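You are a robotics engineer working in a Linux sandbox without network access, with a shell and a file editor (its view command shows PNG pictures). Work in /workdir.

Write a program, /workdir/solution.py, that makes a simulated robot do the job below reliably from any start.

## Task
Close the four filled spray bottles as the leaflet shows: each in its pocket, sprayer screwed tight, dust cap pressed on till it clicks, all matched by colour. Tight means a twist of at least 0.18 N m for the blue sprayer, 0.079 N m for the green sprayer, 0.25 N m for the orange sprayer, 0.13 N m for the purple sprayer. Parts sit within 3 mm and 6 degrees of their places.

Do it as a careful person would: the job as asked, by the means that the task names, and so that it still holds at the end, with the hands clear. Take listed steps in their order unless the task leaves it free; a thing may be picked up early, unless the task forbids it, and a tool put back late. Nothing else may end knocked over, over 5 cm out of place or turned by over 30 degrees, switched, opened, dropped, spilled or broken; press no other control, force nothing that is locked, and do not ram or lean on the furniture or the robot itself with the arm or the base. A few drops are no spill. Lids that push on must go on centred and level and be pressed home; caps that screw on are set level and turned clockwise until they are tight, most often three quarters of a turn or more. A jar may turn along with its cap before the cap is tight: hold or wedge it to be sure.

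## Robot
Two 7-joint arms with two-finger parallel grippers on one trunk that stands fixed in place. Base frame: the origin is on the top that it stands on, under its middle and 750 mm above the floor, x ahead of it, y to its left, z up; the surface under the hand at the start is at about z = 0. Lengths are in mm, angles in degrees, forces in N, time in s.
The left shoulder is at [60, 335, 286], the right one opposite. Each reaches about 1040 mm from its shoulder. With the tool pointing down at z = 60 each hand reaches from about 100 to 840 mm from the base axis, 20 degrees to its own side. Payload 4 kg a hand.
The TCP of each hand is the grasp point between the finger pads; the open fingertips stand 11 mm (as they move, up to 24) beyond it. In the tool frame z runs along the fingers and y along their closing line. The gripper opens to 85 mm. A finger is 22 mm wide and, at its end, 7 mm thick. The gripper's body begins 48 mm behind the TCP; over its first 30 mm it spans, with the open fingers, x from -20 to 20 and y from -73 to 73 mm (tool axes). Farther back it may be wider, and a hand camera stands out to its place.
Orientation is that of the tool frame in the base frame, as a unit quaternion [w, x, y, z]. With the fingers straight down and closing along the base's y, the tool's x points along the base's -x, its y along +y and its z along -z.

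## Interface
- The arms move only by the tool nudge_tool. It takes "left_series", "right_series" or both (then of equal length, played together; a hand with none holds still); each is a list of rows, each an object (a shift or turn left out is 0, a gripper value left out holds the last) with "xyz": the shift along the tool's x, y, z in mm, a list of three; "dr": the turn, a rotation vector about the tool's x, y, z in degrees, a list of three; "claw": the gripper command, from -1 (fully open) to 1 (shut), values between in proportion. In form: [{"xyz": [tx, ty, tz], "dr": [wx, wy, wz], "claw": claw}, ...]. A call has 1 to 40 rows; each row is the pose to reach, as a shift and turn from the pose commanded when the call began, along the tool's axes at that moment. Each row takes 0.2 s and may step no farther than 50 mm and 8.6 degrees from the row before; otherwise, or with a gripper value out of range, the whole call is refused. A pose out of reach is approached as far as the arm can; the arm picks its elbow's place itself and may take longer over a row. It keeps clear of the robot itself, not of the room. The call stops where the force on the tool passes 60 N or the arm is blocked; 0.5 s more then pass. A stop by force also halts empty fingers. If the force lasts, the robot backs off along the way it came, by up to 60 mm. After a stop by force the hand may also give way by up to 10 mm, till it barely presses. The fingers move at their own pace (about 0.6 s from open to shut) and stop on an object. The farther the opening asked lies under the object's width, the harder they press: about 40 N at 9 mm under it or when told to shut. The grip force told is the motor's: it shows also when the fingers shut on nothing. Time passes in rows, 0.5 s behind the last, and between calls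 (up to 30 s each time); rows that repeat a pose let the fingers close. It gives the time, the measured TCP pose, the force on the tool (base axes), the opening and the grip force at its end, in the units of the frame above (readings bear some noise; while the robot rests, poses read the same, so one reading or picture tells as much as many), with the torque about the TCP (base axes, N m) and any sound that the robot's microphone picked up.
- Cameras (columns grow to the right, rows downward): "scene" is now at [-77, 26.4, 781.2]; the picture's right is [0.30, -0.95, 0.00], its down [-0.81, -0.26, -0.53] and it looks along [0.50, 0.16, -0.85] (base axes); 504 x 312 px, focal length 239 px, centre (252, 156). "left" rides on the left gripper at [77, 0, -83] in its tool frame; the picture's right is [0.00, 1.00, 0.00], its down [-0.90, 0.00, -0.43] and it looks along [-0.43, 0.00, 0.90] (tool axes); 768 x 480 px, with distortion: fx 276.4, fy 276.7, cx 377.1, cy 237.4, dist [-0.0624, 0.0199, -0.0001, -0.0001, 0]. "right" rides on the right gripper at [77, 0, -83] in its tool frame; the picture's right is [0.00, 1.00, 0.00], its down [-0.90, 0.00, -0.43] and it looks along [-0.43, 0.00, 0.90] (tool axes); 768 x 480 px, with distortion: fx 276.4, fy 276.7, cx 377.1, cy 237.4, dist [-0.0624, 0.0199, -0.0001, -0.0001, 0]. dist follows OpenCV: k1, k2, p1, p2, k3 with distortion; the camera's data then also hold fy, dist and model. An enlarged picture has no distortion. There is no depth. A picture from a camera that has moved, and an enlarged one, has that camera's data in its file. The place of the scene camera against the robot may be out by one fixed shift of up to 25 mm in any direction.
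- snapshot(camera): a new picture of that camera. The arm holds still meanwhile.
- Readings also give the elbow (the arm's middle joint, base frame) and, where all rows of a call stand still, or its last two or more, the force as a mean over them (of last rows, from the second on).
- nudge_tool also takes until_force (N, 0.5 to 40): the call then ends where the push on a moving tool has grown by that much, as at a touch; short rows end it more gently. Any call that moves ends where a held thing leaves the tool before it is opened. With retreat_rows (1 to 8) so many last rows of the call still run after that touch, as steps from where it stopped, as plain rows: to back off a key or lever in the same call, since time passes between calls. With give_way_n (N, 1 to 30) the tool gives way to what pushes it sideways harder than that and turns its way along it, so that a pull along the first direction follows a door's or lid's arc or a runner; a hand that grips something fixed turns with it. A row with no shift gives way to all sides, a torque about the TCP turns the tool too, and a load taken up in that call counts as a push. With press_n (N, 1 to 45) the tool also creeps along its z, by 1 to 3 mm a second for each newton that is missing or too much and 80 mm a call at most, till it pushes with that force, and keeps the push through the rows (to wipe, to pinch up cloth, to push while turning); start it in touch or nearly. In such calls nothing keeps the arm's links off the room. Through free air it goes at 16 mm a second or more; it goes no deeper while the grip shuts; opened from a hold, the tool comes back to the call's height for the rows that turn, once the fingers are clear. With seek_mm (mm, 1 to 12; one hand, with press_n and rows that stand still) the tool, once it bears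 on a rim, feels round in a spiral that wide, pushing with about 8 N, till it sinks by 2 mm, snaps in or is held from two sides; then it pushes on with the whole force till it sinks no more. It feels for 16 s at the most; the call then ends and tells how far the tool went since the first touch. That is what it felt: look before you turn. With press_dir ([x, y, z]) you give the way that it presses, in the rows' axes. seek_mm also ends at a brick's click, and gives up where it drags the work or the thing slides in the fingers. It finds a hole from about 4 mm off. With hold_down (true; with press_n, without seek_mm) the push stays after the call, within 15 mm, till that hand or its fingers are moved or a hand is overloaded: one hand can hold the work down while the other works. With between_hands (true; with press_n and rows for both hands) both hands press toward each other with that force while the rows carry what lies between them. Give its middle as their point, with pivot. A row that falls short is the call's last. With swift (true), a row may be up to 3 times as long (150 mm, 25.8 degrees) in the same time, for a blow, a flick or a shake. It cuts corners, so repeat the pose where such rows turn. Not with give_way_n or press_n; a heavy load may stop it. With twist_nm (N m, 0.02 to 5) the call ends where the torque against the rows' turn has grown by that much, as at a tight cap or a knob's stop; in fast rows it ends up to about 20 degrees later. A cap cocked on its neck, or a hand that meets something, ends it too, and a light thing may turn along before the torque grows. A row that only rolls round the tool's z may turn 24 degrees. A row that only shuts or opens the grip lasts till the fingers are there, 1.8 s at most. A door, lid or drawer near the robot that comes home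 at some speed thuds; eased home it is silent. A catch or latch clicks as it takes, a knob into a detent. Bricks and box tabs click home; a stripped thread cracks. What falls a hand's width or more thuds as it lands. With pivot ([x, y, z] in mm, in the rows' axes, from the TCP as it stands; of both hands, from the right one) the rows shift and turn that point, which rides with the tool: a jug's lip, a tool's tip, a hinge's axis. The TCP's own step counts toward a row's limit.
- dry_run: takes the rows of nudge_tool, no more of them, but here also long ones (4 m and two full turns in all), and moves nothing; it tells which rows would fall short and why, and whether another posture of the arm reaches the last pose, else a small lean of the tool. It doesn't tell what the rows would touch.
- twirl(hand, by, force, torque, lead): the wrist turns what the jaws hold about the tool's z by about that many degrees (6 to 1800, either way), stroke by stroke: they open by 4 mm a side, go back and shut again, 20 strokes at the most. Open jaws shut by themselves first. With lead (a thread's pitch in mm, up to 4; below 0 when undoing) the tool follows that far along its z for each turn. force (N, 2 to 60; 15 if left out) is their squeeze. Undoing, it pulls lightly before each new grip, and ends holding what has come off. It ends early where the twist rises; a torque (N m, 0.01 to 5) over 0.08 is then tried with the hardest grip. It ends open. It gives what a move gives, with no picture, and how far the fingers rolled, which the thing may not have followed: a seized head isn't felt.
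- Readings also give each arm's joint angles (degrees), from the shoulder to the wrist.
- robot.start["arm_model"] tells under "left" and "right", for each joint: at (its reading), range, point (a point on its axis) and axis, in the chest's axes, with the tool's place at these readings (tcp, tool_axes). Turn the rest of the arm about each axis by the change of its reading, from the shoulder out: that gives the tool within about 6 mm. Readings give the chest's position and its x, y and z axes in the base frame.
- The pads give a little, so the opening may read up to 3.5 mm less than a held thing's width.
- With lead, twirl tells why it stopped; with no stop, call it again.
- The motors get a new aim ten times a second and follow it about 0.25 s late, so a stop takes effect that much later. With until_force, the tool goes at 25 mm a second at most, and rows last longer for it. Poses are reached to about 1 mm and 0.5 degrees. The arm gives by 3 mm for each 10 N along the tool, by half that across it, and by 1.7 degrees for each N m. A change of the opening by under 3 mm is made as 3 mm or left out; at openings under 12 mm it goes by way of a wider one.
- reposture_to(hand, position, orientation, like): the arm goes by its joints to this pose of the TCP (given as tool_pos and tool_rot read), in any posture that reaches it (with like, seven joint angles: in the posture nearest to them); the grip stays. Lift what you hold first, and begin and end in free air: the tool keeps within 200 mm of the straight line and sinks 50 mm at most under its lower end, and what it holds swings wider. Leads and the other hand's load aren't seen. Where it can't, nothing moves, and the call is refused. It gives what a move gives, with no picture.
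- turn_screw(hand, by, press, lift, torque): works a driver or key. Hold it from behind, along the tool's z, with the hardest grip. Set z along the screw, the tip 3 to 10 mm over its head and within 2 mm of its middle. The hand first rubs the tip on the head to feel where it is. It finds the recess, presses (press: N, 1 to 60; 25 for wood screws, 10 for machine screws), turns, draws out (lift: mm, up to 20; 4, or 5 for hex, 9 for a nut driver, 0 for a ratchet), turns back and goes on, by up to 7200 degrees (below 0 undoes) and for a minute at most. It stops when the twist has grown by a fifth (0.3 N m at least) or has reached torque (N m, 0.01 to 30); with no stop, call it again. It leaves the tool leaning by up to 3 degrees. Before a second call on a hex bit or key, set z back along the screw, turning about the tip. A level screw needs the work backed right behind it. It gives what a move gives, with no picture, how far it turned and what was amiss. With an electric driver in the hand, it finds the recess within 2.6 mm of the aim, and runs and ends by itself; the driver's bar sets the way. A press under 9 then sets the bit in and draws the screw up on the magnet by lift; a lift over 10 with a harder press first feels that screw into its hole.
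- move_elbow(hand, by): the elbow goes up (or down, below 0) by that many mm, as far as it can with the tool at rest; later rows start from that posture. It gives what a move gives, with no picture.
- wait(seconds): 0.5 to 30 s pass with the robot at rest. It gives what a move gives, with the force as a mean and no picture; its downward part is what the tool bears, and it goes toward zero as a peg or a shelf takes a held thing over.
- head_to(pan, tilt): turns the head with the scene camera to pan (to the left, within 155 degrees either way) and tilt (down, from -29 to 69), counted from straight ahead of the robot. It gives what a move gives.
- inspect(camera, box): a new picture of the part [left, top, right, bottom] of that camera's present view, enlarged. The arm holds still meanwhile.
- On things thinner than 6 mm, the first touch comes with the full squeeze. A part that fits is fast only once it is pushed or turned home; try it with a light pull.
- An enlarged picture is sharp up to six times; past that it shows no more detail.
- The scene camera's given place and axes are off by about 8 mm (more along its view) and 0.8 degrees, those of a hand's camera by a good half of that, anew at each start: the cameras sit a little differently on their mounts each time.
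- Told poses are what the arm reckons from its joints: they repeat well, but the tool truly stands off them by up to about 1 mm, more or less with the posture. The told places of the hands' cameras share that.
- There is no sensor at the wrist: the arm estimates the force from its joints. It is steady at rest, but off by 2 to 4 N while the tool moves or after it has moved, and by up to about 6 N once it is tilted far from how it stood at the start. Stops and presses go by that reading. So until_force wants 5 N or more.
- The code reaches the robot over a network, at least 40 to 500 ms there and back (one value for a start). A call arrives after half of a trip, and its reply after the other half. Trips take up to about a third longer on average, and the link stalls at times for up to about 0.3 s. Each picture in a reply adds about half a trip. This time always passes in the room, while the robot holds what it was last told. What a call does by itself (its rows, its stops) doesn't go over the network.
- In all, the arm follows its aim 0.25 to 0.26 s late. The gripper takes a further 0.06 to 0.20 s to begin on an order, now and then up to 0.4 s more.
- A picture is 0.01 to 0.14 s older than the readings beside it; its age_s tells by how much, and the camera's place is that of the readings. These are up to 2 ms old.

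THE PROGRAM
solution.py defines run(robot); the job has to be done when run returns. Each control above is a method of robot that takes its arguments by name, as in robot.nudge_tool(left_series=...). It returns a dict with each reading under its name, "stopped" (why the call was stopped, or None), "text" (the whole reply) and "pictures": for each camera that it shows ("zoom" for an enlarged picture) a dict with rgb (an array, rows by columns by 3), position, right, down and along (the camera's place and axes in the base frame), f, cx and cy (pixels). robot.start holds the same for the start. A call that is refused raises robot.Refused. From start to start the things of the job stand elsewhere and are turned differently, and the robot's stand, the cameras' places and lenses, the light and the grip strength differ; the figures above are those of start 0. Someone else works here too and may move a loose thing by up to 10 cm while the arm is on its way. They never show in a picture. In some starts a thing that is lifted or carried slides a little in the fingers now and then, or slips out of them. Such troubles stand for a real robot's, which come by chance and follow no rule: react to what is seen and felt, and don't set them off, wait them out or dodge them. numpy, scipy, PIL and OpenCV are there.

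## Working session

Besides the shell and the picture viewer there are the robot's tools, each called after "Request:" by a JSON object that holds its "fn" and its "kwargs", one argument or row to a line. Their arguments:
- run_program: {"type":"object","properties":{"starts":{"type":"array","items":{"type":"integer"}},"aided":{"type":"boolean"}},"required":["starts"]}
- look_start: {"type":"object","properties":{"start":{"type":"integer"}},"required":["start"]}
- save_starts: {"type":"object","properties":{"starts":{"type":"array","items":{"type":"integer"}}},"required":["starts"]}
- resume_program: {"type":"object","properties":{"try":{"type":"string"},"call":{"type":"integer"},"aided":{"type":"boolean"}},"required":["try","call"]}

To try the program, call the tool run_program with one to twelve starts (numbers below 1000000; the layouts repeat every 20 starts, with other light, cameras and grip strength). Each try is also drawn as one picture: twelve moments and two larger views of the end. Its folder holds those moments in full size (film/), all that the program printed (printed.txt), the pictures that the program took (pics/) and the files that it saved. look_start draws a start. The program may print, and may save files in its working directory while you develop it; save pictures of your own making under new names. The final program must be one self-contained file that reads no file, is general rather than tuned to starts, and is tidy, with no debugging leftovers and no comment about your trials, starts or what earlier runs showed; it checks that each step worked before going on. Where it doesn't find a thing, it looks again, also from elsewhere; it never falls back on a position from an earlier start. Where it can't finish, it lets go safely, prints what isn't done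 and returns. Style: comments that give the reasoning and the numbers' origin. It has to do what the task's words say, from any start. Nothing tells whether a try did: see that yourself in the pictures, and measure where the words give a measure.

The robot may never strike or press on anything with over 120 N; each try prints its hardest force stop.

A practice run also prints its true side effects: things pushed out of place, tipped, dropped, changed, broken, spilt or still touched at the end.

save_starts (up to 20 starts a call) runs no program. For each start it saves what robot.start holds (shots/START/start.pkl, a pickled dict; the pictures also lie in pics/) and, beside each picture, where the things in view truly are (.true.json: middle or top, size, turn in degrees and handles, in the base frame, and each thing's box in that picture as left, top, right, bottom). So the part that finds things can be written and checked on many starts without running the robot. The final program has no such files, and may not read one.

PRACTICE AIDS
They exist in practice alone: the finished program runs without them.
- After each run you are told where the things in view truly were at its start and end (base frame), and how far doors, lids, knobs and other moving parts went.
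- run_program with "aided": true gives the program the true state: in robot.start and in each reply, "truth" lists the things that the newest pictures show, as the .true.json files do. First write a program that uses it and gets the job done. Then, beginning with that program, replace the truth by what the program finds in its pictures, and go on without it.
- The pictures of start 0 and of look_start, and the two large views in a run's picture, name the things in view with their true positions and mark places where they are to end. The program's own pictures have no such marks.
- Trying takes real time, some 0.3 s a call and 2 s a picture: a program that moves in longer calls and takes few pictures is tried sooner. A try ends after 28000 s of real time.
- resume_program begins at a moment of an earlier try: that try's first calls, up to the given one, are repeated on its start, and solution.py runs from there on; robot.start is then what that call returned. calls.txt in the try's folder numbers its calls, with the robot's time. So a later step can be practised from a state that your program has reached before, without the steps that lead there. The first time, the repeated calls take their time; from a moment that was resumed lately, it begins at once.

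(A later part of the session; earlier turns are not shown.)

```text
truly, at the start (base frame, mm): fresh cleaner bottle middle [308.0, 132.0, 48.0], turned 3.0 degrees; mint cleaner bottle middle [406.0, 137.0, 48.0], turned 43.0 degrees; orange cleaner bottle middle [311.0, 73.0, 48.0], turned 83.0 degrees; lavender cleaner bottle middle [408.0, 77.0, 48.0], turned 123.0 degrees; blue sprayer middle [287.0, 451.0, 57.0], turned -97.0 degrees; green sprayer middle [386.0, 438.0, 57.0], turned -97.0 degrees; green dust cap middle [293.0, 501.0, 96.0], turned -7.0 degrees; orange sprayer middle [237.0, 458.0, 57.0], turned -97.0 degrees; orange dust cap middle [343.0, 494.0, 96.0], turned -7.0 degrees; purple sprayer middle [336.0, 445.0, 57.0], turned -97.0 degrees; purple dust cap middle [392.0, 488.0, 96.0], turned -7.0 degrees; green sprayer button middle [386.0, 438.0, 114.0], slid to -0.0 (shut 0.0, open 6.0); purple sprayer button middle [336.0, 445.0, 114.0], slid to -0.0 (shut 0.0, open 6.0); blue sprayer button middle [287.0, 451.0, 114.0], slid to -0.0 (shut 0.0, open 6.0); sprayer rack middle [315.0, 473.0, 43.0], turned -97.0 degrees; dust cap middle [395.0, -198.0, 112.0], turned 40.0 degrees
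truly, at the end (base frame, mm): fresh cleaner bottle middle [340.0, 308.0, 52.0], turned -42.0 degrees; mint cleaner bottle middle [339.0, 233.0, 52.0], turned 69.0 degrees; orange cleaner bottle middle [264.0, 308.0, 52.0], turned 109.0 degrees; lavender cleaner bottle middle [264.0, 233.0, 52.0], turned 163.0 degrees; blue sprayer middle [340.0, 306.0, 71.0], turned -95.0 degrees; blue dust cap middle [244.0, 507.0, 96.0], turned -7.0 degrees; green sprayer middle [339.0, 233.0, 60.0], turned -144.0 degrees; green dust cap middle [293.0, 501.0, 96.0], turned -7.0 degrees; orange sprayer middle [264.0, 308.0, 60.0], turned -100.0 degrees; orange dust cap middle [343.0, 494.0, 96.0], turned -7.0 degrees; purple sprayer middle [264.0, 233.0, 60.0], turned -121.0 degrees; purple dust cap middle [392.0, 488.0, 96.0], turned -7.0 degrees; dust cap middle [395.0, -198.0, 112.0], turned 40.0 degrees; black spray button middle [395.0, -198.0, 113.0], slid to -0.0 (shut 0.0, open 6.0); dust cap middle [472.0, -227.0, 112.0], turned -70.0 degrees; sprayer middle [395.0, -198.0, 56.0], turned 40.0 degrees
truly, parts that move: green sprayer button slides from 0 (shut) to 6 (open) mm: -0 at the start, -0 to -0 on the way, -0 at the end; purple sprayer button slides from 0 (shut) to 6 (open) mm: -0 at the start, -0 to -0 on the way, -0 at the end; blue sprayer button slides from 0 (shut) to 6 (open) mm: -0 at the start, -0 to -0 on the way, -0 at the end; black spray button slides from 0 (shut) to 6 (open) mm: -0 at the start, -0 to -0 on the way, -0 at the end; orange sprayer button slides from 0 (shut) to 6 (open) mm: -0 at the start, -0 to -0 on the way, -0 at the end; white spray button slides from 0 (shut) to 6 (open) mm: -0 at the start, -0 to -0 on the way, -0 at the end
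Not done: the blue sprayer screwed tight (the sprayer does not sit on its bottle), nor the later steps for that colour.
Not done: the green sprayer screwed tight (a move was refused: row 1 steps farther than a row can; nothing moved), nor the later steps for that colour.
Not done: the purple sprayer screwed tight (a move was refused: row 1 steps farther than a row can; nothing moved), nor the later steps for that colour.
Not done: the orange sprayer screwed tight (a move was refused: row 1 steps farther than a row can; nothing moved), nor the later steps for that colour.

start 14: the program ran to its end; ended at 74 s after 35 calls; force stops 0; side effects: none; picture: runs/021_start14/film.png
truly, at the start (base frame, mm): fresh cleaner bottle middle [229.0, 56.0, 48.0], turned -1.0 degrees; mint cleaner bottle middle [327.0, 55.0, 48.0], turned 39.0 degrees; orange cleaner bottle middle [228.0, -4.0, 48.0], turned 79.0 degrees; lavender cleaner bottle middle [326.0, -5.0, 48.0], turned 119.0 degrees; blue sprayer middle [195.0, 411.0, 57.0], turned -94.0 degrees; green sprayer middle [295.0, 404.0, 57.0], turned -94.0 degrees; green dust cap middle [198.0, 461.0, 96.0], turned -4.0 degrees; orange dust cap middle [248.0, 458.0, 96.0], turned -4.0 degrees; purple sprayer middle [245.0, 408.0, 57.0], turned -94.0 degrees; purple dust cap middle [298.0, 454.0, 96.0], turned -4.0 degrees; green sprayer button middle [295.0, 404.0, 114.0], slid to -0.0 (shut 0.0, open 6.0); purple sprayer button middle [245.0, 408.0, 114.0], slid to -0.0 (shut 0.0, open 6.0); blue sprayer button middle [195.0, 411.0, 114.0], slid to -0.0 (shut 0.0, open 6.0); filled bottle tray middle [278.0, 26.0, 6.0], turned -91.0 degrees; dust cap middle [295.0, -248.0, 112.0], turned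 40.0 degrees; black spray button middle [295.0, -248.0, 113.0], slid to -0.0 (shut 0.0, open 6.0)
truly, at the end (base frame, mm): fresh cleaner bottle middle [229.0, 56.0, 48.0], turned -1.0 degrees; mint cleaner bottle middle [327.0, 55.0, 48.0], turned 39.0 degrees; orange cleaner bottle middle [228.0, -4.0, 48.0], turned 79.0 degrees; lavender cleaner bottle middle [326.0, -5.0, 48.0], turned 119.0 degrees; blue sprayer middle [195.0, 411.0, 57.0], turned -94.0 degrees; blue dust cap middle [149.0, 464.0, 96.0], turned -4.0 degrees; green sprayer middle [295.0, 404.0, 57.0], turned -94.0 degrees; green dust cap middle [198.0, 461.0, 96.0], turned -4.0 degrees; orange sprayer middle [145.0, 414.0, 57.0], turned -94.0 degrees; orange dust cap middle [248.0, 458.0, 96.0], turned -4.0 degrees; purple sprayer middle [245.0, 408.0, 57.0], turned -94.0 degrees; purple dust cap middle [298.0, 454.0, 96.0], turned -4.0 degrees; green sprayer button middle [295.0, 404.0, 114.0], slid to -0.0 (shut 0.0, open 6.0); purple sprayer button middle [245.0, 408.0, 114.0], slid to -0.0 (shut 0.0, open 6.0); blue sprayer button middle [195.0, 411.0, 114.0], slid to -0.0 (shut 0.0, open 6.0); orange sprayer button middle [145.0, 414.0, 114.0], slid to -0.0 (shut 0.0, open 6.0)
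truly, parts that move: green sprayer button slides from 0 (shut) to 6 (open) mm: -0 at the start, -0 to -0 on the way, -0 at the end; purple sprayer button slides from 0 (shut) to 6 (open) mm: -0 at the start, -0 to -0 on the way, -0 at the end; blue sprayer button slides from 0 (shut) to 6 (open) mm: -0 at the start, -0 to -0 on the way, -0 at the end; black spray button slides from 0 (shut) to 6 (open) mm: -0 at the start, -0 to -0 on the way, -0 at the end; orange sprayer button slides from 0 (shut) to 6 (open) mm: -0 at the start, -0 to -0 on the way, -0 at the end; white spray button slides from 0 (shut) to 6 (open) mm: -0 at the start, -0 to -0 on the way, -0 at the end
Not done: stopped in row 7 (left hand): the arm was blocked; the commanded pose is now the measured one

start 18: the program ran to its end; ended at 695 s after 426 calls; force stops 0; side effects: none; picture: runs/021_start18/film.png
truly, at the start (base frame, mm): fresh cleaner bottle middle [230.0, 115.0, 48.0], turned 3.0 degrees; mint cleaner bottle middle [328.0, 121.0, 48.0], turned 43.0 degrees; orange cleaner bottle middle [234.0, 55.0, 48.0], turned 83.0 degrees; lavender cleaner bottle middle [331.0, 61.0, 48.0], turned 123.0 degrees; blue sprayer middle [194.0, 433.0, 57.0], turned -82.0 degrees; green sprayer middle [293.0, 446.0, 57.0], turned -82.0 degrees; orange dust cap middle [237.0, 489.0, 96.0], turned 8.0 degrees; purple sprayer middle [244.0, 439.0, 57.0], turned -82.0 degrees; purple dust cap middle [286.0, 496.0, 96.0], turned 8.0 degrees; green sprayer button middle [293.0, 446.0, 114.0], slid to -0.0 (shut 0.0, open 6.0); purple sprayer button middle [244.0, 439.0, 114.0], slid to -0.0 (shut 0.0, open 6.0); capping leaflet middle [524.0, 158.0, 133.0], turned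 -83.0 degrees; dust cap middle [295.0, -198.0, 112.0], turned 40.0 degrees; black spray button middle [295.0, -198.0, 113.0], slid to -0.0 (shut 0.0, open 6.0); pink spray button middle [452.0, -195.0, 106.0], slid to -0.0 (shut 0.0, open 6.0); dust cap middle [372.0, -227.0, 112.0], turned -70.0 degrees
truly, at the end (base frame, mm): fresh cleaner bottle middle [275.0, 307.0, 52.0], turned 38.0 degrees; mint cleaner bottle middle [276.0, 233.0, 52.0], turned -2.0 degrees; orange cleaner bottle middle [200.0, 308.0, 52.0], turned 114.0 degrees; lavender cleaner bottle middle [199.0, 233.0, 52.0], turned 156.0 degrees; blue sprayer middle [275.0, 307.0, 60.0], turned -98.0 degrees; blue dust cap middle [138.0, 475.0, 96.0], turned 8.0 degrees; green sprayer middle [272.0, 233.0, 71.0], turned -113.0 degrees; green dust cap middle [187.0, 482.0, 96.0], turned 8.0 degrees; orange sprayer middle [200.0, 308.0, 60.0], turned -99.0 degrees; orange dust cap middle [237.0, 489.0, 96.0], turned 8.0 degrees; purple sprayer middle [199.0, 233.0, 60.0], turned -139.0 degrees; purple dust cap middle [286.0, 496.0, 96.0], turned 8.0 degrees; dust cap middle [372.0, -227.0, 112.0], turned -70.0 degrees; white spray button middle [372.0, -227.0, 113.0], slid to -0.0 (shut 0.0, open 6.0); dust cap middle [295.0, -198.0, 112.0], turned 40.0 degrees; black spray button middle [295.0, -198.0, 113.0], slid to -0.0 (shut 0.0, open 6.0)
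truly, parts that move: green sprayer button slides from 0 (shut) to 6 (open) mm: -0 at the start, -0 to -0 on the way, -0 at the end; purple sprayer button slides from 0 (shut) to 6 (open) mm: -0 at the start, -0 to -0 on the way, -0 at the end; black spray button slides from 0 (shut) to 6 (open) mm: -0 at the start, -0 to -0 on the way, -0 at the end; pink spray button slides from 0 (shut) to 6 (open) mm: -0 at the start, -0 to -0 on the way, -0 at the end; blue sprayer button slides from 0 (shut) to 6 (open) mm: -0 at the start, -0 to -0 on the way, -0 at the end; orange sprayer button slides from 0 (shut) to 6 (open) mm: -0 at the start, -0 to -0 on the way, -0 at the end; white spray button slides from 0 (shut) to 6 (open) mm: -0 at the start, -0 to -0 on the way, -0 at the end
Not done: the green sprayer screwed tight (the sprayer does not sit on its bottle), nor the later steps for that colour.
Not done: the purple sprayer screwed tight (a move was refused: row 1 steps farther than a row can; nothing moved), nor the later steps for that colour.
Not done: the blue sprayer screwed tight (a move was refused: row 1 steps farther than a row can; nothing moved), nor the later steps for that colour.
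Not done: the orange sprayer screwed tight (a move was refused: row 1 steps farther than a row can; nothing moved), nor the later steps for that colour.
```

```bash
cd /workdir; ls; ls runs | tail -20; wc -l src/*.py; cat src/motion.py
```

```text
all_truth.txt
build.sh
cal_t.py
calib0.npy
ih_t.py
lay.json
lay.py
lib0.py
m1.py
m2.py
m3.py
m4.py
mock.py
mont.py
old
pics
runs
shots
solution.py
src
start0
t2.py
tl.py
vt.py
vw.py
016_start3
017_start0
018_start0
019_start0
019_start25
019_start3
019_start8
020_start25
021_start1
021_start10
021_start11
021_start12
021_start13
021_start14
021_start18
021_start2
021_start4
021_start6
021_start7
021_start9
   30 src/dev.py
   87 src/exp.py
  542 src/job.py
  122 src/motion.py
  166 src/vision.py
   19 src/x.py
    9 src/x_survey.py
  975 total
from itertools import permutations

import cv2
import numpy as np
from scipy.ndimage import map_coordinates
from scipy.optimize import least_squares
from scipy.spatial.transform import Rotation

UP = np.array([0.0, 0.0, 1.0])
SHOULDER = {"left": np.array([60.0, 335.0, 286.0]), "right": np.array([60.0, -335.0, 286.0])}
WRIST = 310.0


def wrap(angle):
    return (angle + 180.0) % 360.0 - 180.0


def bearing(v):
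    return float(np.degrees(np.arctan2(v[1], v[0])))


def toward(angle):
    return np.array([np.cos(np.radians(angle)), np.sin(np.radians(angle)), 0.0])


def at(xy, z):
    return np.array([xy[0], xy[1], z], float)


def frame(heading, lean=0.0):
    """Tool axes with the camera toward `heading` and the wrist leaned that way too."""
    out, c, s = toward(heading), np.cos(np.radians(lean)), np.sin(np.radians(lean))
    x, z = c * out - s * UP, -s * out - c * UP
    return np.column_stack([x, np.cross(z, x), z])


def claw(width):
    return float(np.clip(1.0 - 2.0 * width / 85.0, -1.0, 1.0))


class Setback(Exception):
    """A step went wrong; the message says how."""


class Arm:
    def __init__(self, robot, side, readings):
        self.robot, self.side, self.readings = robot, side, readings
        self.snapped = False

    def read(self, name):
        return np.array(self.readings[f"{self.side}_{name}"], float)

    @property
    def pos(self):
        return self.read("tool_pos")

    @property
    def rot(self):
        return Rotation.from_quat(np.roll(self.read("tool_rot"), -1)).as_matrix()

    @property
    def width(self):
        return float(self.read("grip_width"))

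    @property
    def lean(self):
        return float(np.degrees(np.arcsin(-self.rot[2, 0])))

    @property
    def heading(self):
        roll = self.read("joint angles")[6] * (1 if self.side == "right" else -1)
        near = bearing(self.pos - SHOULDER[self.side]) + roll
        return near + wrap(bearing(self.rot[:, 0]) - near)

    def play(self, rows, **options):
        try:
            reply = self.robot.nudge_tool(**{f"{self.side}_series": rows}, **options)
        except self.robot.Refused as why:
            raise Setback(f"a move was refused: {why}") from why
        self.readings.update(reply)
        LOG(self, rows, options, reply)  # dev
        self.snapped |= "snap" in reply["text"]
        touched = "as much as was asked" in (reply["stopped"] or "")
        if reply["stopped"] and not touched:
            raise Setback(reply["stopped"])
        return touched

    def press(self, force, rows=5):
        self.play([{}] * rows, press_n=force)

    def raise_elbow(self):
        wrist = self.pos - WRIST * self.rot[:, 2] - SHOULDER[self.side]
        if abs((self.read("elbow") - SHOULDER[self.side]) @ toward(bearing(wrist) + 90.0)) > 70.0:
            self.readings.update(self.robot.move_elbow(hand=self.side, by=100))
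            note("ELBOW", self.side, self.read("elbow"))  # dev

    def grip(self, width):
        self.play([{"claw": claw(width)}])
        return self.width

    def shift(self, by, rows=1, hold=0, **options):
        d = self.rot.T @ np.asarray(by, float)
        steps = list(range(1, rows + 1)) + [rows] * hold
        return self.play([{"xyz": (d * k / rows).tolist()} for k in steps], **options)

    def go(self, pos, heading=None, lean=None, width=None, step=40.0, hold=1, **options):
        pos = np.asarray(pos, float)
        goal = np.array([self.heading if heading is None else heading, self.lean if lean is None else lean])
        while True:
            p0, r0, a0 = self.pos, self.rot, np.array([self.heading, self.lean])
            turn = np.linalg.norm(goal - a0)
            n = max(1, int(np.ceil(np.linalg.norm(pos - p0) / step)), int(np.ceil(turn / 7.5)))
            most = 36 if turn < 160 else min(36, int(n * 160 / turn))
            rows = []
            for k in range(1, min(n, most) + 1):
                dr = Rotation.from_matrix(r0.T @ frame(*(a0 + (goal - a0) * k / n))).as_rotvec(degrees=True)
                rows.append({"xyz": (r0.T @ (pos - p0) * k / n).tolist(), "dr": dr.tolist()})
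                if width is not None:
                    rows[-1]["claw"] = claw(width)
            touched = self.play(rows + rows[-1:] * (hold if n <= most else 0), **options)
            if n <= most or touched:
                return touched
```

```bash
cd /workdir; cat src/job.py
```

```text
COLOURS = ("blue", "green", "orange", "purple")
SHAPE = {"bottle": band, "sprayer": sprayer, "cap": cap}
HEM = {"bottle": band, "sprayer": hem(11.0), "cap": hem(9.75)}
SIZE = {"bottle": 38.8, "sprayer": 22.0, "cap": 19.5}
SQUEEZE = {"bottle": 30.0, "sprayer": 10.0, "cap": 14.0}
OPENING = {"bottle": 56.0, "sprayer": 38.0, "cap": 36.0}
RING_Z, FLOOR_Z, TRAY_Z, RACK_Z = 30.0, 8.0, 4.0, 82.0
NECK_Z, SET_ON_Z, SCREWED_Z, CAPPED_Z = 96.5, 88.7, 85.0, 101.5
LEVELS = {"bottle": (0.0, TRAY_Z, FLOOR_Z, RING_Z), "sprayer": (RACK_Z,), "cap": (0.0, RING_Z, RACK_Z)}
TIP = 23.5
PARK = {"left": ((230.0, 490.0, 430.0), 20.0), "right": ((330.0, -270.0, 350.0), 45.0)}
TIGHT = {"blue": 0.18, "green": 0.079, "orange": 0.25, "purple": 0.13}
AIM = {"blue": 0.36, "green": 0.08, "orange": 0.5, "purple": 0.18}


def span(a, b):
    return float(np.linalg.norm(np.asarray(a)[:2] - np.asarray(b)[:2]))


def gap(point, a, b):
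    way = (b - a)[:2]
    return span(point, a + (b - a) * np.clip((point - a)[:2] @ way / max(way @ way, 1e-6), 0.0, 1.0))


def hops(spacing, heading):
    rings = ((1.0, 0.0), (1.73, 30.0), (2.0, 0.0))
    return [np.zeros(3)] + [spacing * r * toward(heading + first + a) for r, first in rings for a in (0, 180, 60, 240, 120, 300)]


class Load:
    def __init__(self, arm, kind, colour, foot):
        self.arm, self.kind, self.colour = arm, kind, colour
        self.origin, self.heading, self.lean = foot, arm.heading, arm.lean
        self.offset = arm.rot.T @ (foot - arm.pos) * (1, 0, 1)

    @property
    def foot(self):
        return self.arm.pos + self.arm.rot @ self.offset

    @property
    def held(self):
        return self.arm.width > SQUEEZE[self.kind] + 2.0

    def carry(self, foot, heading=None, **options):
        heading = self.arm.heading if heading is None else heading
        touched = self.arm.go(foot - frame(heading, self.lean) @ self.offset, heading, self.lean, **options)
        if not self.held:
            raise Setback("it slipped out of the fingers")
        return touched

    def measure(self, view):
        outline, lower = SHAPE[self.kind], HEM[self.kind]
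        drops = np.arange(-20.0, 6.1)[:, None] * UP
        score = (match(view, outline, self.colour, self.foot, drops) + match(view, lower, self.colour, self.foot, drops)) / 2
        drop = drops[score.argmax()]
        slid = abs(drop[2]) > 2.0
        seen, share = refine(view, lower, self.colour, self.foot + slid * drop)
        note("INHAND", self.kind, self.colour, drop[2], score.max().round(2), round(share, 2), (self.arm.rot.T @ (seen - self.foot)).round(1), "err", truth_error(self.kind, self.colour, seen))  # dev
        if score.max() > 0.55 and share > 0.4:
            self.offset = self.arm.rot.T @ (seen - self.arm.pos)

    def feel_in(self, xy, rim, seat, spacing):
        for hop in hops(spacing, self.arm.heading):
            above = at(xy + hop, rim + 2.5)
            self.carry(above, hold=2)
            if span(self.foot, above) > 0.4 * spacing:
                self.carry(above, hold=2)
            before = self.foot  # dev
            self.arm.shift((seat - 4.0 - self.foot[2]) * UP, rows=int((rim - seat + 8.0) / 2.0), hold=1, until_force=6)
            note("HOP", self.kind, self.colour, self.arm.rot.T @ at(before - xy, 0), self.foot[2].round(1))  # dev
            if not self.held:
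                raise Setback("it slipped out of the fingers")
            if self.foot[2] < (rim + seat) / 2:
                return
        raise Setback("it would not go in")


class Job:
    def __init__(self, robot):
        self.robot = robot
        readings = dict(robot.start)
        self.left, self.right = Arm(robot, "left", readings), Arm(robot, "right", readings)
        self.mount = {side: np.zeros(6) for side in SHOULDER}
        self.pocket, self.place, self.seated = {}, {}, set()
        self.active, self.load, self.row = None, None, 0.0

    def look(self, arm, name="x"):
        reply = self.robot.snapshot(camera=arm.side)
        keep(reply, arm, name, self.mount[arm.side])  # dev
        return View(reply["pictures"][arm.side], arm.rot, self.mount[arm.side])

    def park(self, arm):
        pos, heading = PARK[arm.side]
        if arm.pos[2] < 190.0:
            arm.go(at(arm.pos, 195.0))
        if arm is self.left:
            arm.go([340.0, 400.0, 300.0], heading, 0.0)
            arm.raise_elbow()
        arm.go(pos, heading, 0.0, width=40.0)
        arm.raise_elbow()

    def use(self, arm):
        if self.active is not arm:
            self.park(self.right if arm is self.left else self.left)
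            if self.active is not None:
                arm.go([340.0, 400.0, 300.0] if arm is self.left else [320.0, 60.0, 260.0], None, 0.0)
            self.active = arm
        return arm

    def arm_for(self, xy):
        far = span(xy, SHOULDER["right"]) > 690.0 and span(xy, SHOULDER["left"]) > 235.0
        return self.left if far else self.right

    @property
    def block(self):
        return np.mean(list(self.pocket.values()), axis=0)

    def find_rings(self, view, around, radius):
        found = {}
        for colour in COLOURS:
            for score, foot in search(view, ring, colour, at(around[colour], RING_Z), radius):
                if score > 0.45:
                    found[colour] = refine(view, ring, colour, foot)[0]
        return found

    def find_block(self):
        arm = self.use(self.right)
        for pos in ([310.0, 130.0, 320.0], [260.0, 180.0, 280.0], [360.0, 60.0, 340.0]):
            arm.go(pos, 180.0, 0.0, width=85.0, hold=2)
            found = self.find_rings(self.look(arm, "survey"), dict.fromkeys(COLOURS, (280.0, 220.0)), 260.0)
            if len(found) == 4:
                self.pocket = found
                return
        raise Setback("the block is not to be seen")

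    def calibrate(self, arm):
        poses = [((0, 0), 195.0, 90.0), ((70, -30), 130.0, 90.0), ((70, -30), 130.0, -80.0), ((0, 0), 195.0, -80.0)]
        views, shots = [], []
        for offset, z, heading in poses:
            arm.go(at(self.block[:2] + offset, z), heading, 0.0, width=85.0, hold=2)
            view = self.look(arm, "calib")
            found = self.find_rings(view, self.pocket, 30.0)
            shots += [(len(views), c, edges(view, ring, c, foot)) for c, foot in found.items()]
            views.append(view)

        def residuals(x, most):
            feet = {c: at(xy, RING_Z) for c, xy in zip(COLOURS, x[6:14].reshape(4, 2))}
            slack = x[14:].reshape(-1, 3)
            for view in views:
                view.aim(x[:6])
            pixels = np.concatenate([misfit(views[k], found, feet[c] + slack[k]) for k, c, found in shots])
            gaps = np.sort([span(feet[a], feet[b]) for a in COLOURS for b in COLOURS if a < b])
            square = gaps - 75.0 * np.sqrt([1, 1, 1, 1, 2, 2])
            return np.concatenate([most * np.tanh(pixels / most), square / 0.1, x[:3] / 3.0, x[3:6] / 0.4, x[14:] / 0.4])

        x = np.concatenate([np.zeros(6)] + [self.pocket[c][:2] for c in COLOURS] + [np.zeros(3 * len(views))])
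        for most in (50.0, 1.0):
            fit = least_squares(residuals, x, args=(most,))
            x = fit.x
        self.mount[arm.side] = x[:6]
        self.pocket = {c: at(xy, RING_Z) for c, xy in zip(COLOURS, x[6:14].reshape(4, 2))}
        note("CALIB", arm.side, x[:6].round(2), self.block.round(1), len(shots), fit.fun.std().round(3), x[14:].round(1), TRUE.get("capping block"))  # dev

    def track_block(self, view):
        found = self.find_rings(view, self.pocket, 14.0)
        if len(found) < 2:
            found = self.find_rings(view, self.pocket, 140.0)
        if len(found) < 2:
            raise Setback("the block is not to be seen")
        old, new = (np.array([complex(*d[c][:2]) for c in found]) for d in (self.pocket, found))
        turn = np.vdot(old - old.mean(), new - new.mean())
        before = self.block  # dev
        for c, foot in self.pocket.items():
            z = (complex(*foot[:2]) - old.mean()) * turn / abs(turn) + new.mean()
            self.pocket[c] = at((z.real, z.imag), RING_Z)
        note("BLOCK", len(found), self.block.round(1), (self.block - before).round(1), np.degrees(np.angle(turn)).round(1))  # dev

    def find_pocket(self, view, colour):
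        for score, foot in search(view, ring, colour, self.pocket[colour], 14.0):
            foot, quality = judge(view, ring, colour, foot)
            note("RING", colour, foot.round(1), round(quality, 2), (foot - self.pocket[colour]).round(1))  # dev
            if quality > 0.35 and span(foot, self.pocket[colour]) < 5.0:
                return foot
        self.track_block(view)
        return self.pocket[colour]

    def make_room(self):
        nearest = min(span(p, SHOULDER["left"]) for p in self.pocket.values())
        if nearest > 143.0:
            return
        arm = self.use(self.right)
        a, b = sorted(self.pocket.values(), key=lambda p: -p[0])[:2]
        heading = wrap(2 * (bearing(a - b) + 90.0)) / 2
        wall = (a + b) / 2
        by = next((d for d in range(8, 42) if min(span(p + (d, 0, 0), SHOULDER["left"]) for p in self.pocket.values()) > 148.0), 42)
        arm.go(at(wall, 150.0), heading, 0.0, width=48.0)
        arm.go(at(wall, 62.0), hold=2)
        arm.go(at(wall, 38.0), until_force=10)
        arm.grip(30.0)
        arm.shift((by, 0.0, 0.0), rows=8, hold=1)
        arm.grip(46.0)
        arm.shift(60.0 * UP, rows=3)
        self.pocket = {c: p + (by, 0, 0) for c, p in self.pocket.items()}
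        arm.go(at(self.block, 195.0), width=85.0, hold=2)
        self.track_block(self.look(arm, "shifted"))

    def find(self, view, kind, colour, around, radius):
        best, least = None, 0.6
        for _, foot in search(view, SHAPE[kind], colour, around, radius, count=3):
            foot, quality = judge(view, SHAPE[kind], colour, foot)
            sight = foot + 50.0 * UP - view.eye
            behind = view.eye + sight * (RING_Z - view.eye[2]) / sight[2]
            if kind == "bottle" and span(foot, self.pocket[colour]) > 8.0 and span(behind, self.pocket[colour]) < 45.0:
                continue
            rival = {"sprayer": cap, "cap": sprayer}.get(kind)
            if quality > least and not (rival and judge(view, rival, colour, foot)[1] > quality):
                best, least = foot, quality
        note("FIND", kind, colour, *([] if best is None else [best.round(1), round(least, 2), "err", truth_error(kind, colour, best)]))  # dev
        return best

    def viewpoints(self, kind):
        if kind == "bottle":
            around = at(self.block + (50.0, -190.0, 0.0), TRAY_Z)
            spots = (((0, 130), 90.0), ((-70, 110), 120.0), ((60, 90), 50.0), ((0, 0), -70.0))
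        else:
            around = at(self.block + (20.0, 205.0, 0.0), RACK_Z)
            spots = (((50, -30), 0.0), ((20, -90), -70.0), ((90, -50), -30.0), ((60, -160), -40.0))
        return around, [(at(around[:2] + spot, 200.0 if kind == "bottle" else 250.0), heading) for spot, heading in spots]

    def survey(self, arm, kind, colours):
        around, poses = self.viewpoints(kind)
        missing = list(colours)
        for pos, heading in poses:
            arm.go(pos, heading, 0.0, width=85.0, hold=2)
            view = self.look(arm, "survey_" + kind)
            for colour in list(missing):
                foot = self.find(view, kind, colour, around, 220.0)
                if foot is not None:
                    self.place[kind, colour] = foot
                    missing.remove(colour)
            if not missing:
                return

    def relocate(self, arm, kind, colour):
        around, poses = self.viewpoints(kind)
        sightings = []
        for pos, heading in poses:
            arm.go(at(arm.pos, max(arm.pos[2], 190.0)))
            arm.go(pos, heading, 0.0, width=85.0, hold=2)
            view = self.look(arm, f"relocate_{kind}_{colour}")
            seen = [self.find(view, kind, colour, at(around, z), 300.0) for z in LEVELS[kind]]
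            pairs = [(span(a, b), (a + b) / 2) for old in sightings for a, b in zip(old, seen) if a is not None and b is not None]
            sightings.append(seen)
            if pairs and min(p[0] for p in pairs) < 5.0:
                self.place[kind, colour] = min(pairs, key=lambda p: p[0])[1]
                note("RELOCATED", kind, colour, self.place[kind, colour], truth_error(kind, colour, self.place[kind, colour]))  # dev
                return
        self.place.pop((kind, colour), None)
        raise Setback(f"the {kind} is nowhere to be seen standing")

    def take(self, arm, kind, colour, heading, lean, grasp, hover):
        foot = self.place[kind, colour]
        above = foot + grasp + hover
        arm.go(at(above, max(above[2], min(arm.pos[2], 200.0))), heading, lean, width=OPENING[kind])
        arm.raise_elbow()
        arm.go(above, heading, lean, hold=2)
        seen = self.find(self.look(arm, f"hover_{kind}_{colour}"), kind, colour, foot, 16.0)
        del self.place[kind, colour]
        if seen is None:
            raise Setback(f"the {kind} is not where it was")
        arm.go(at(seen + grasp, above[2] - 15.0), heading, lean, hold=2)
        if arm.go(seen + grasp, heading, lean, step=10.0, until_force=8):
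            raise Setback(f"the fingers met something beside the {kind}")
        if abs(arm.grip(SQUEEZE[kind]) - SIZE[kind]) > 3.0:
            raise Setback(f"the fingers missed the {kind}")
        self.load = Load(arm, kind, colour, seen)
        self.load.lean = lean
        return self.load

    def release(self, rise):
        arm = self.load.arm
        arm.grip(OPENING[self.load.kind] - 2.0)
        self.load = None
        arm.shift(rise * UP, rows=3)

    def bottles(self):
        standing = {c: p for (kind, c), p in self.place.items() if kind == "bottle"}
        return standing | {c: self.pocket[c] for c in self.seated}

    def bottle_order(self, colours):
        def leeway(order):
            standing, total = self.bottles(), 0.0
            for colour in order:
                start = standing.pop(colour, self.pocket[colour])
                total += min([65.0] + [gap(p, start, self.pocket[colour]) for p in standing.values()])
                standing[colour] = self.pocket[colour]
            return total
        return max(permutations(colours), key=leeway)

    def seat_bottle(self, colour):
        arm = self.use(self.arm_for(self.pocket[colour]))
        if ("bottle", colour) not in self.place:
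            self.relocate(arm, "bottle", colour)
        foot = self.place["bottle", colour]
        others = [p for c, p in self.bottles().items() if c != colour]

        def finger_room(heading):
            half = 55.0 * toward(heading + 90.0)
            return min([40.0] + [gap(p, foot - half, foot + half) for p in others])

        heading = max((90.0, 70.0, 110.0, 45.0, 20.0), key=finger_room)
        load = self.take(arm, "bottle", colour, heading, 0.0, 62.0 * UP, 75.0 * UP + 45.0 * toward(heading))
        load.carry(at(load.foot, RING_Z + 12.0), step=12.0)
        view = self.look(arm, "lifted_bottle_" + colour)
        load.measure(view)
        for other in set(COLOURS) - self.seated - {colour}:
            seen = self.find(view, "bottle", other, at((load.foot + self.pocket[colour]) / 2, TRAY_Z), 130.0)
            if seen is not None and span(seen, self.place.get(("bottle", other), (0, 0))) > 15.0:
                self.place["bottle", other] = seen
        for _ in range(3):
            pocket = self.pocket[colour]
            if any(gap(p, load.foot, pocket) < 56.0 for p in self.bottles().values()):
                load.carry(at(load.foot, NECK_Z + 15.0), step=18.0)
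                load.carry(at(pocket, NECK_Z + 15.0), 45.0, step=20.0)
            load.carry(at(pocket, RING_Z + 12.0), 45.0, step=18.0, hold=2)
            view = self.look(arm, "over_bottle_" + colour)
            load.measure(view)
            seen = self.find_pocket(view, colour)
            if span(seen, pocket) < 6.0:
                break
        load.feel_in(seen, RING_Z + 1.0, FLOOR_Z, 2.5)
        self.release(60.0)
        arm.go(at(self.pocket[colour] + 35.0 * toward(45.0), 150.0), hold=2)
        if self.find(self.look(arm, "seated_" + colour), "bottle", colour, at(self.pocket[colour], FLOOR_Z), 10.0) is None:
            raise Setback("the bottle does not stand in its pocket")
        self.seated.add(colour)

    def survey_rack(self, kind, colours):
        self.survey(self.use(self.left), kind, colours)
        row = np.array([p[:2] for (k, _), p in self.place.items() if k == kind])
        if len(row) > 1:
            self.row = wrap(2 * bearing(np.linalg.svd(row - row.mean(0))[2][0])) / 2
        return sorted(colours, key=lambda c: -self.place.get((kind, c), (0.0,))[0])

    def take_from_rack(self, kind, colour, tips_z, end_z):
        arm = self.use(self.left)
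        if (kind, colour) not in self.place:
            self.relocate(arm, kind, colour)
        heading = bearing(self.pocket[colour] - SHOULDER["left"])
        ends = ((self.place[kind, colour] + tips_z * UP, self.row), (at(self.pocket[colour], end_z + tips_z - 10.0), heading))
        for lean in np.arange(0.0, 28.0, 2.0):
            if all(np.linalg.norm(tips - (TIP + WRIST) * frame(h, lean)[:, 2] - SHOULDER["left"]) > 256.0 for tips, h in ends):
                break
        x, _, z = frame(self.row, lean).T
        grasp = (tips_z + 7.0 * np.sin(np.radians(lean))) * UP - TIP * z - 0.18 * lean * x
        return self.take(arm, kind, colour, self.row, float(lean), grasp, 50.0 * UP), heading

    def set_sprayer(self, colour):
        load, heading = self.take_from_rack("sprayer", colour, 3.5, SET_ON_Z)
        arm, start = load.arm, load.foot
        load.carry(start + 35.0 * UP, step=12.0, hold=0)
        load.carry(start + 80.0 * UP - 3.5 * toward(self.row - 90.0), step=10.0, hold=0)
        load.carry(at(start, 218.0), step=25.0)
        for _ in range(3):
            pocket = self.pocket[colour]
            load.carry(at(pocket - 7.0 * toward(heading - 90.0), 218.0), heading, step=25.0, hold=2)
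            view = self.look(arm, "over_sprayer_" + colour)
            load.measure(view)
            neck = self.find_pocket(view, colour)
            if span(neck, pocket) < 6.0:
                break
        for turn in (0, 60, -60, 120, -120, 180):
            bend = 7.0 * toward(heading - 90.0 + turn)
            load.carry(at(neck - bend, NECK_Z + 80.0), step=15.0, hold=2)
            if not (load.carry(at(neck - bend, NECK_Z + 64.0), step=4.0, hold=0, until_force=6)
                    or load.carry(at(neck, NECK_Z + 34.0), step=5.0, hold=0, until_force=6)):
                break
            load.carry(at(load.foot, NECK_Z + 80.0), step=10.0)
        else:
            raise Setback("the tube would not go into the neck")
        load.carry(at(neck, NECK_Z + 5.0), step=5.0, hold=2, until_force=6)
        view = self.look(arm, "near_sprayer_" + colour)
        load.measure(view)
        seen = self.find(view, "bottle", colour, at(neck, FLOOR_Z), 6.0)
        load.feel_in(neck if seen is None else seen, NECK_Z, SET_ON_Z, 0.8)
        self.release(65.0)

    def find_sprayer(self, arm, colour, z):
        for heading, height in ((95.0, 172.0), (20.0, 200.0), (-60.0, 172.0)):
            pocket = self.pocket[colour]
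            arm.go(at(pocket, max(height, min(arm.pos[2], 200.0))), heading, 0.0, width=40.0, hold=2)
            view = self.look(arm, "screw_" + colour)
            foot = self.find(view, "sprayer", colour, at(pocket, z), 10.0)
            if foot is not None and span(foot, pocket) < 4.5:
                return foot
            self.track_block(view)
        raise Setback("the sprayer does not sit on its bottle")

    def grip_step(self, arm, foot, heading):
        tips = foot[2] + 16.0 + 1.2
        for _ in range(4):
            arm.go(at(foot, tips + TIP), heading, 0.0, width=28.0, step=15.0, hold=2)
            width = arm.grip(0.0)
            if abs(width - 16.5) < 1.5:
                return
            arm.grip(28.0)
            tips += 2.0 if width > 16.5 else -2.0
        raise Setback("the fingers found no hold on the sprayer")

    def tighten(self, arm, colour, force, idle):
        axis = np.cross(UP, toward(bearing(SHOULDER[arm.side] - arm.pos)))
        pivot = [0.0, 0.0, arm.pos[2] - FLOOR_Z]

        def rows(lean, roll, n):
            turns = (Rotation.from_rotvec(arm.rot.T @ axis * lean * k / n, degrees=True)
                     * Rotation.from_rotvec([0.0, 0.0, roll * k / n], degrees=True) for k in range(1, n + 1))
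            return [{"dr": turn.as_rotvec(degrees=True).tolist()} for turn in turns]

        twists, leaned = [], 0.0
        for lean in (0.0, 0.0, 4.0) + (0.8,) * 8:
            arm.play(rows(lean, 9.0, 3 if lean > 1.0 else 2), press_n=force, pivot=pivot)
            leaned += lean
            twists.append(-arm.read("wrist_torque") @ arm.rot[:, 2] - idle)
            note("TWIST", colour, round(leaned, 1), round(twists[-1], 2), arm.read("force"), "z", arm.pos[2])  # dev
            yaw_note(self.robot, arm, colour)  # dev
            if len(twists) > 1 and np.mean(twists[-2:]) > AIM[colour] or np.hypot(*arm.read("force")[:2]) > 25.0:
                break
        if leaned:
            arm.play(rows(-leaned, 0.0, 4), press_n=force, pivot=pivot)
        return np.mean(twists[-2:])

    def screw(self, colour):
        arm = self.use(self.arm_for(self.pocket[colour]))
        foot = self.find_sprayer(arm, colour, SET_ON_Z)
        yaw_note(self.robot, arm, colour)  # dev
        idle = []
        for stroke in range(5):
            last = stroke >= 2
            force = float(np.clip(TIGHT[colour] / 0.0035, 30.0, 45.0)) if last else 28.0
            self.grip_step(arm, at(foot, max(SET_ON_Z - 1.55 * stroke, SCREWED_Z)), 95.0)
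            roll = 85.0 if last else 185.0
            turns = [{"dr": [0.0, 0.0, a]} for a in np.linspace(0.0, roll, int(roll / 21.0) + 2)[1:]]
            arm.play([{}] * 3 + turns + turns[-1:], press_n=force)
            low = arm.pos[2] - TIP < SCREWED_Z + 16.0 + 3.2
            twist = self.tighten(arm, colour, force, np.mean(idle)) if last else 0.0
            arm.press(2.0)
            arm.grip(28.0)
            idle.append(-arm.read("wrist_torque") @ arm.rot[:, 2])
            note("STROKE", colour, stroke, low, round(twist, 2), np.round(idle, 2))  # dev
            if low and twist >= TIGHT[colour]:
                arm.go(at(foot, 180.0), None, 0.0, step=25.0)
                return
            back = 95.0 - arm.heading
            arm.play([{"xyz": [0.0, 0.0, -2.0], "dr": [0.0, 0.0, -a]} for a in np.linspace(0.0, back, int(back / 21.0) + 2)[1:]])
        raise Setback("it did not get tight")

    def set_cap(self, colour):
        load, heading = self.take_from_rack("cap", colour, 10.0, CAPPED_Z)
        arm = load.arm
        load.carry(at(load.foot, 150.0), step=18.0)
        for _ in range(3):
            load.carry(at(self.pocket[colour], 170.0), heading, step=25.0, hold=2)
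            view = self.look(arm, "over_cap_" + colour)
            load.measure(view)
            foot = self.find(view, "sprayer", colour, at(self.pocket[colour], SCREWED_Z), 10.0)
            if foot is not None:
                break
            self.track_block(view)
        else:
            raise Setback("the sprayer is not to be seen")
        arm.snapped = False
        load.feel_in(foot, SCREWED_Z + 43.0, CAPPED_Z, 1.5)
        for force in (16.0, 24.0):
            if not arm.snapped:
                arm.press(force, rows=6)
                note("CAPPRESS", colour, force, load.foot, arm.snapped)  # dev
        arm.press(2.0, rows=4)
        self.release(50.0)
        if not arm.snapped:
            self.push_cap(arm, foot)
        seen = self.find(self.look(arm, "capped_" + colour), "cap", colour, at(foot, CAPPED_Z), 10.0)
        note("CAP", colour, arm.snapped, TRUE.get(colour + " dust cap"))  # dev
        if seen is None or span(seen, foot) > 3.0:
            raise Setback("the cap does not sit on its sprayer")

    def push_cap(self, arm, foot):
        top = at(foot, CAPPED_Z + 28.5) - TIP * arm.rot[:, 2]
        arm.grip(0.0)
        arm.go(top + 10.0 * UP, hold=2)
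        arm.go(top - 4.0 * UP, step=3.0, until_force=6)
        arm.press(26.0, rows=7)
        arm.press(2.0, rows=4)
        arm.go(top + 35.0 * UP, width=36.0, hold=2)

    def let_go(self):
        arm, load = self.active, self.load
        self.load = None
        if load and load.held:
            clear = {"bottle": NECK_Z + 15.0, "sprayer": 218.0, "cap": 150.0}[load.kind]
            bend = (load.kind == "sprayer") * 3.5 * toward(load.heading - 90.0)
            load.carry(at(load.foot, clear), step=10.0)
            load.carry(at(load.origin - bend, clear), load.heading, step=20.0, hold=2)
            if not load.carry(load.origin - bend + 45.0 * UP, step=5.0, until_force=6):
                load.carry(load.origin - 3.0 * UP, step=4.0, until_force=6)
        elif arm.read("force")[2] > 8.0:
            arm.press(2.0)
        arm.grip(max(arm.width + 14.0, 30.0))
        arm.go(at(arm.pos, max(arm.pos[2], 195.0)), step=20.0)

    def attempt(self, step, colour, what):
        for _ in range(4):
            try:
                step(colour)
                return True
            except Setback as why:
                reason = why
                note("SETBACK", what, colour, why)  # dev
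                self.let_go()
                self.look(self.active, "setback")  # dev
        print(f"Not done: {what.format(colour)} ({reason}), nor the later steps for that colour.")
        return False

    def do(self):
        self.find_block()
        self.calibrate(self.right)
        self.make_room()
        self.calibrate(self.use(self.left))
        self.survey(self.use(self.right), "bottle", COLOURS)
        going = [c for c in self.bottle_order(COLOURS) if self.attempt(self.seat_bottle, c, "the {} bottle into its pocket")]
        going = [c for c in self.survey_rack("sprayer", going) if self.attempt(self.set_sprayer, c, "the {} sprayer onto its bottle")]
        going.sort(key=lambda c: self.arm_for(self.pocket[c]).side)
        going = [c for c in going if self.attempt(self.screw, c, "the {} sprayer screwed tight")]
        going = [c for c in self.survey_rack("cap", going) if self.attempt(self.set_cap, c, "the {} cap pressed on")]
        self.park(self.active)


def run(robot):
    try:
        Job(robot).do()
    except Setback as why:
        print("Not done:", why)
```

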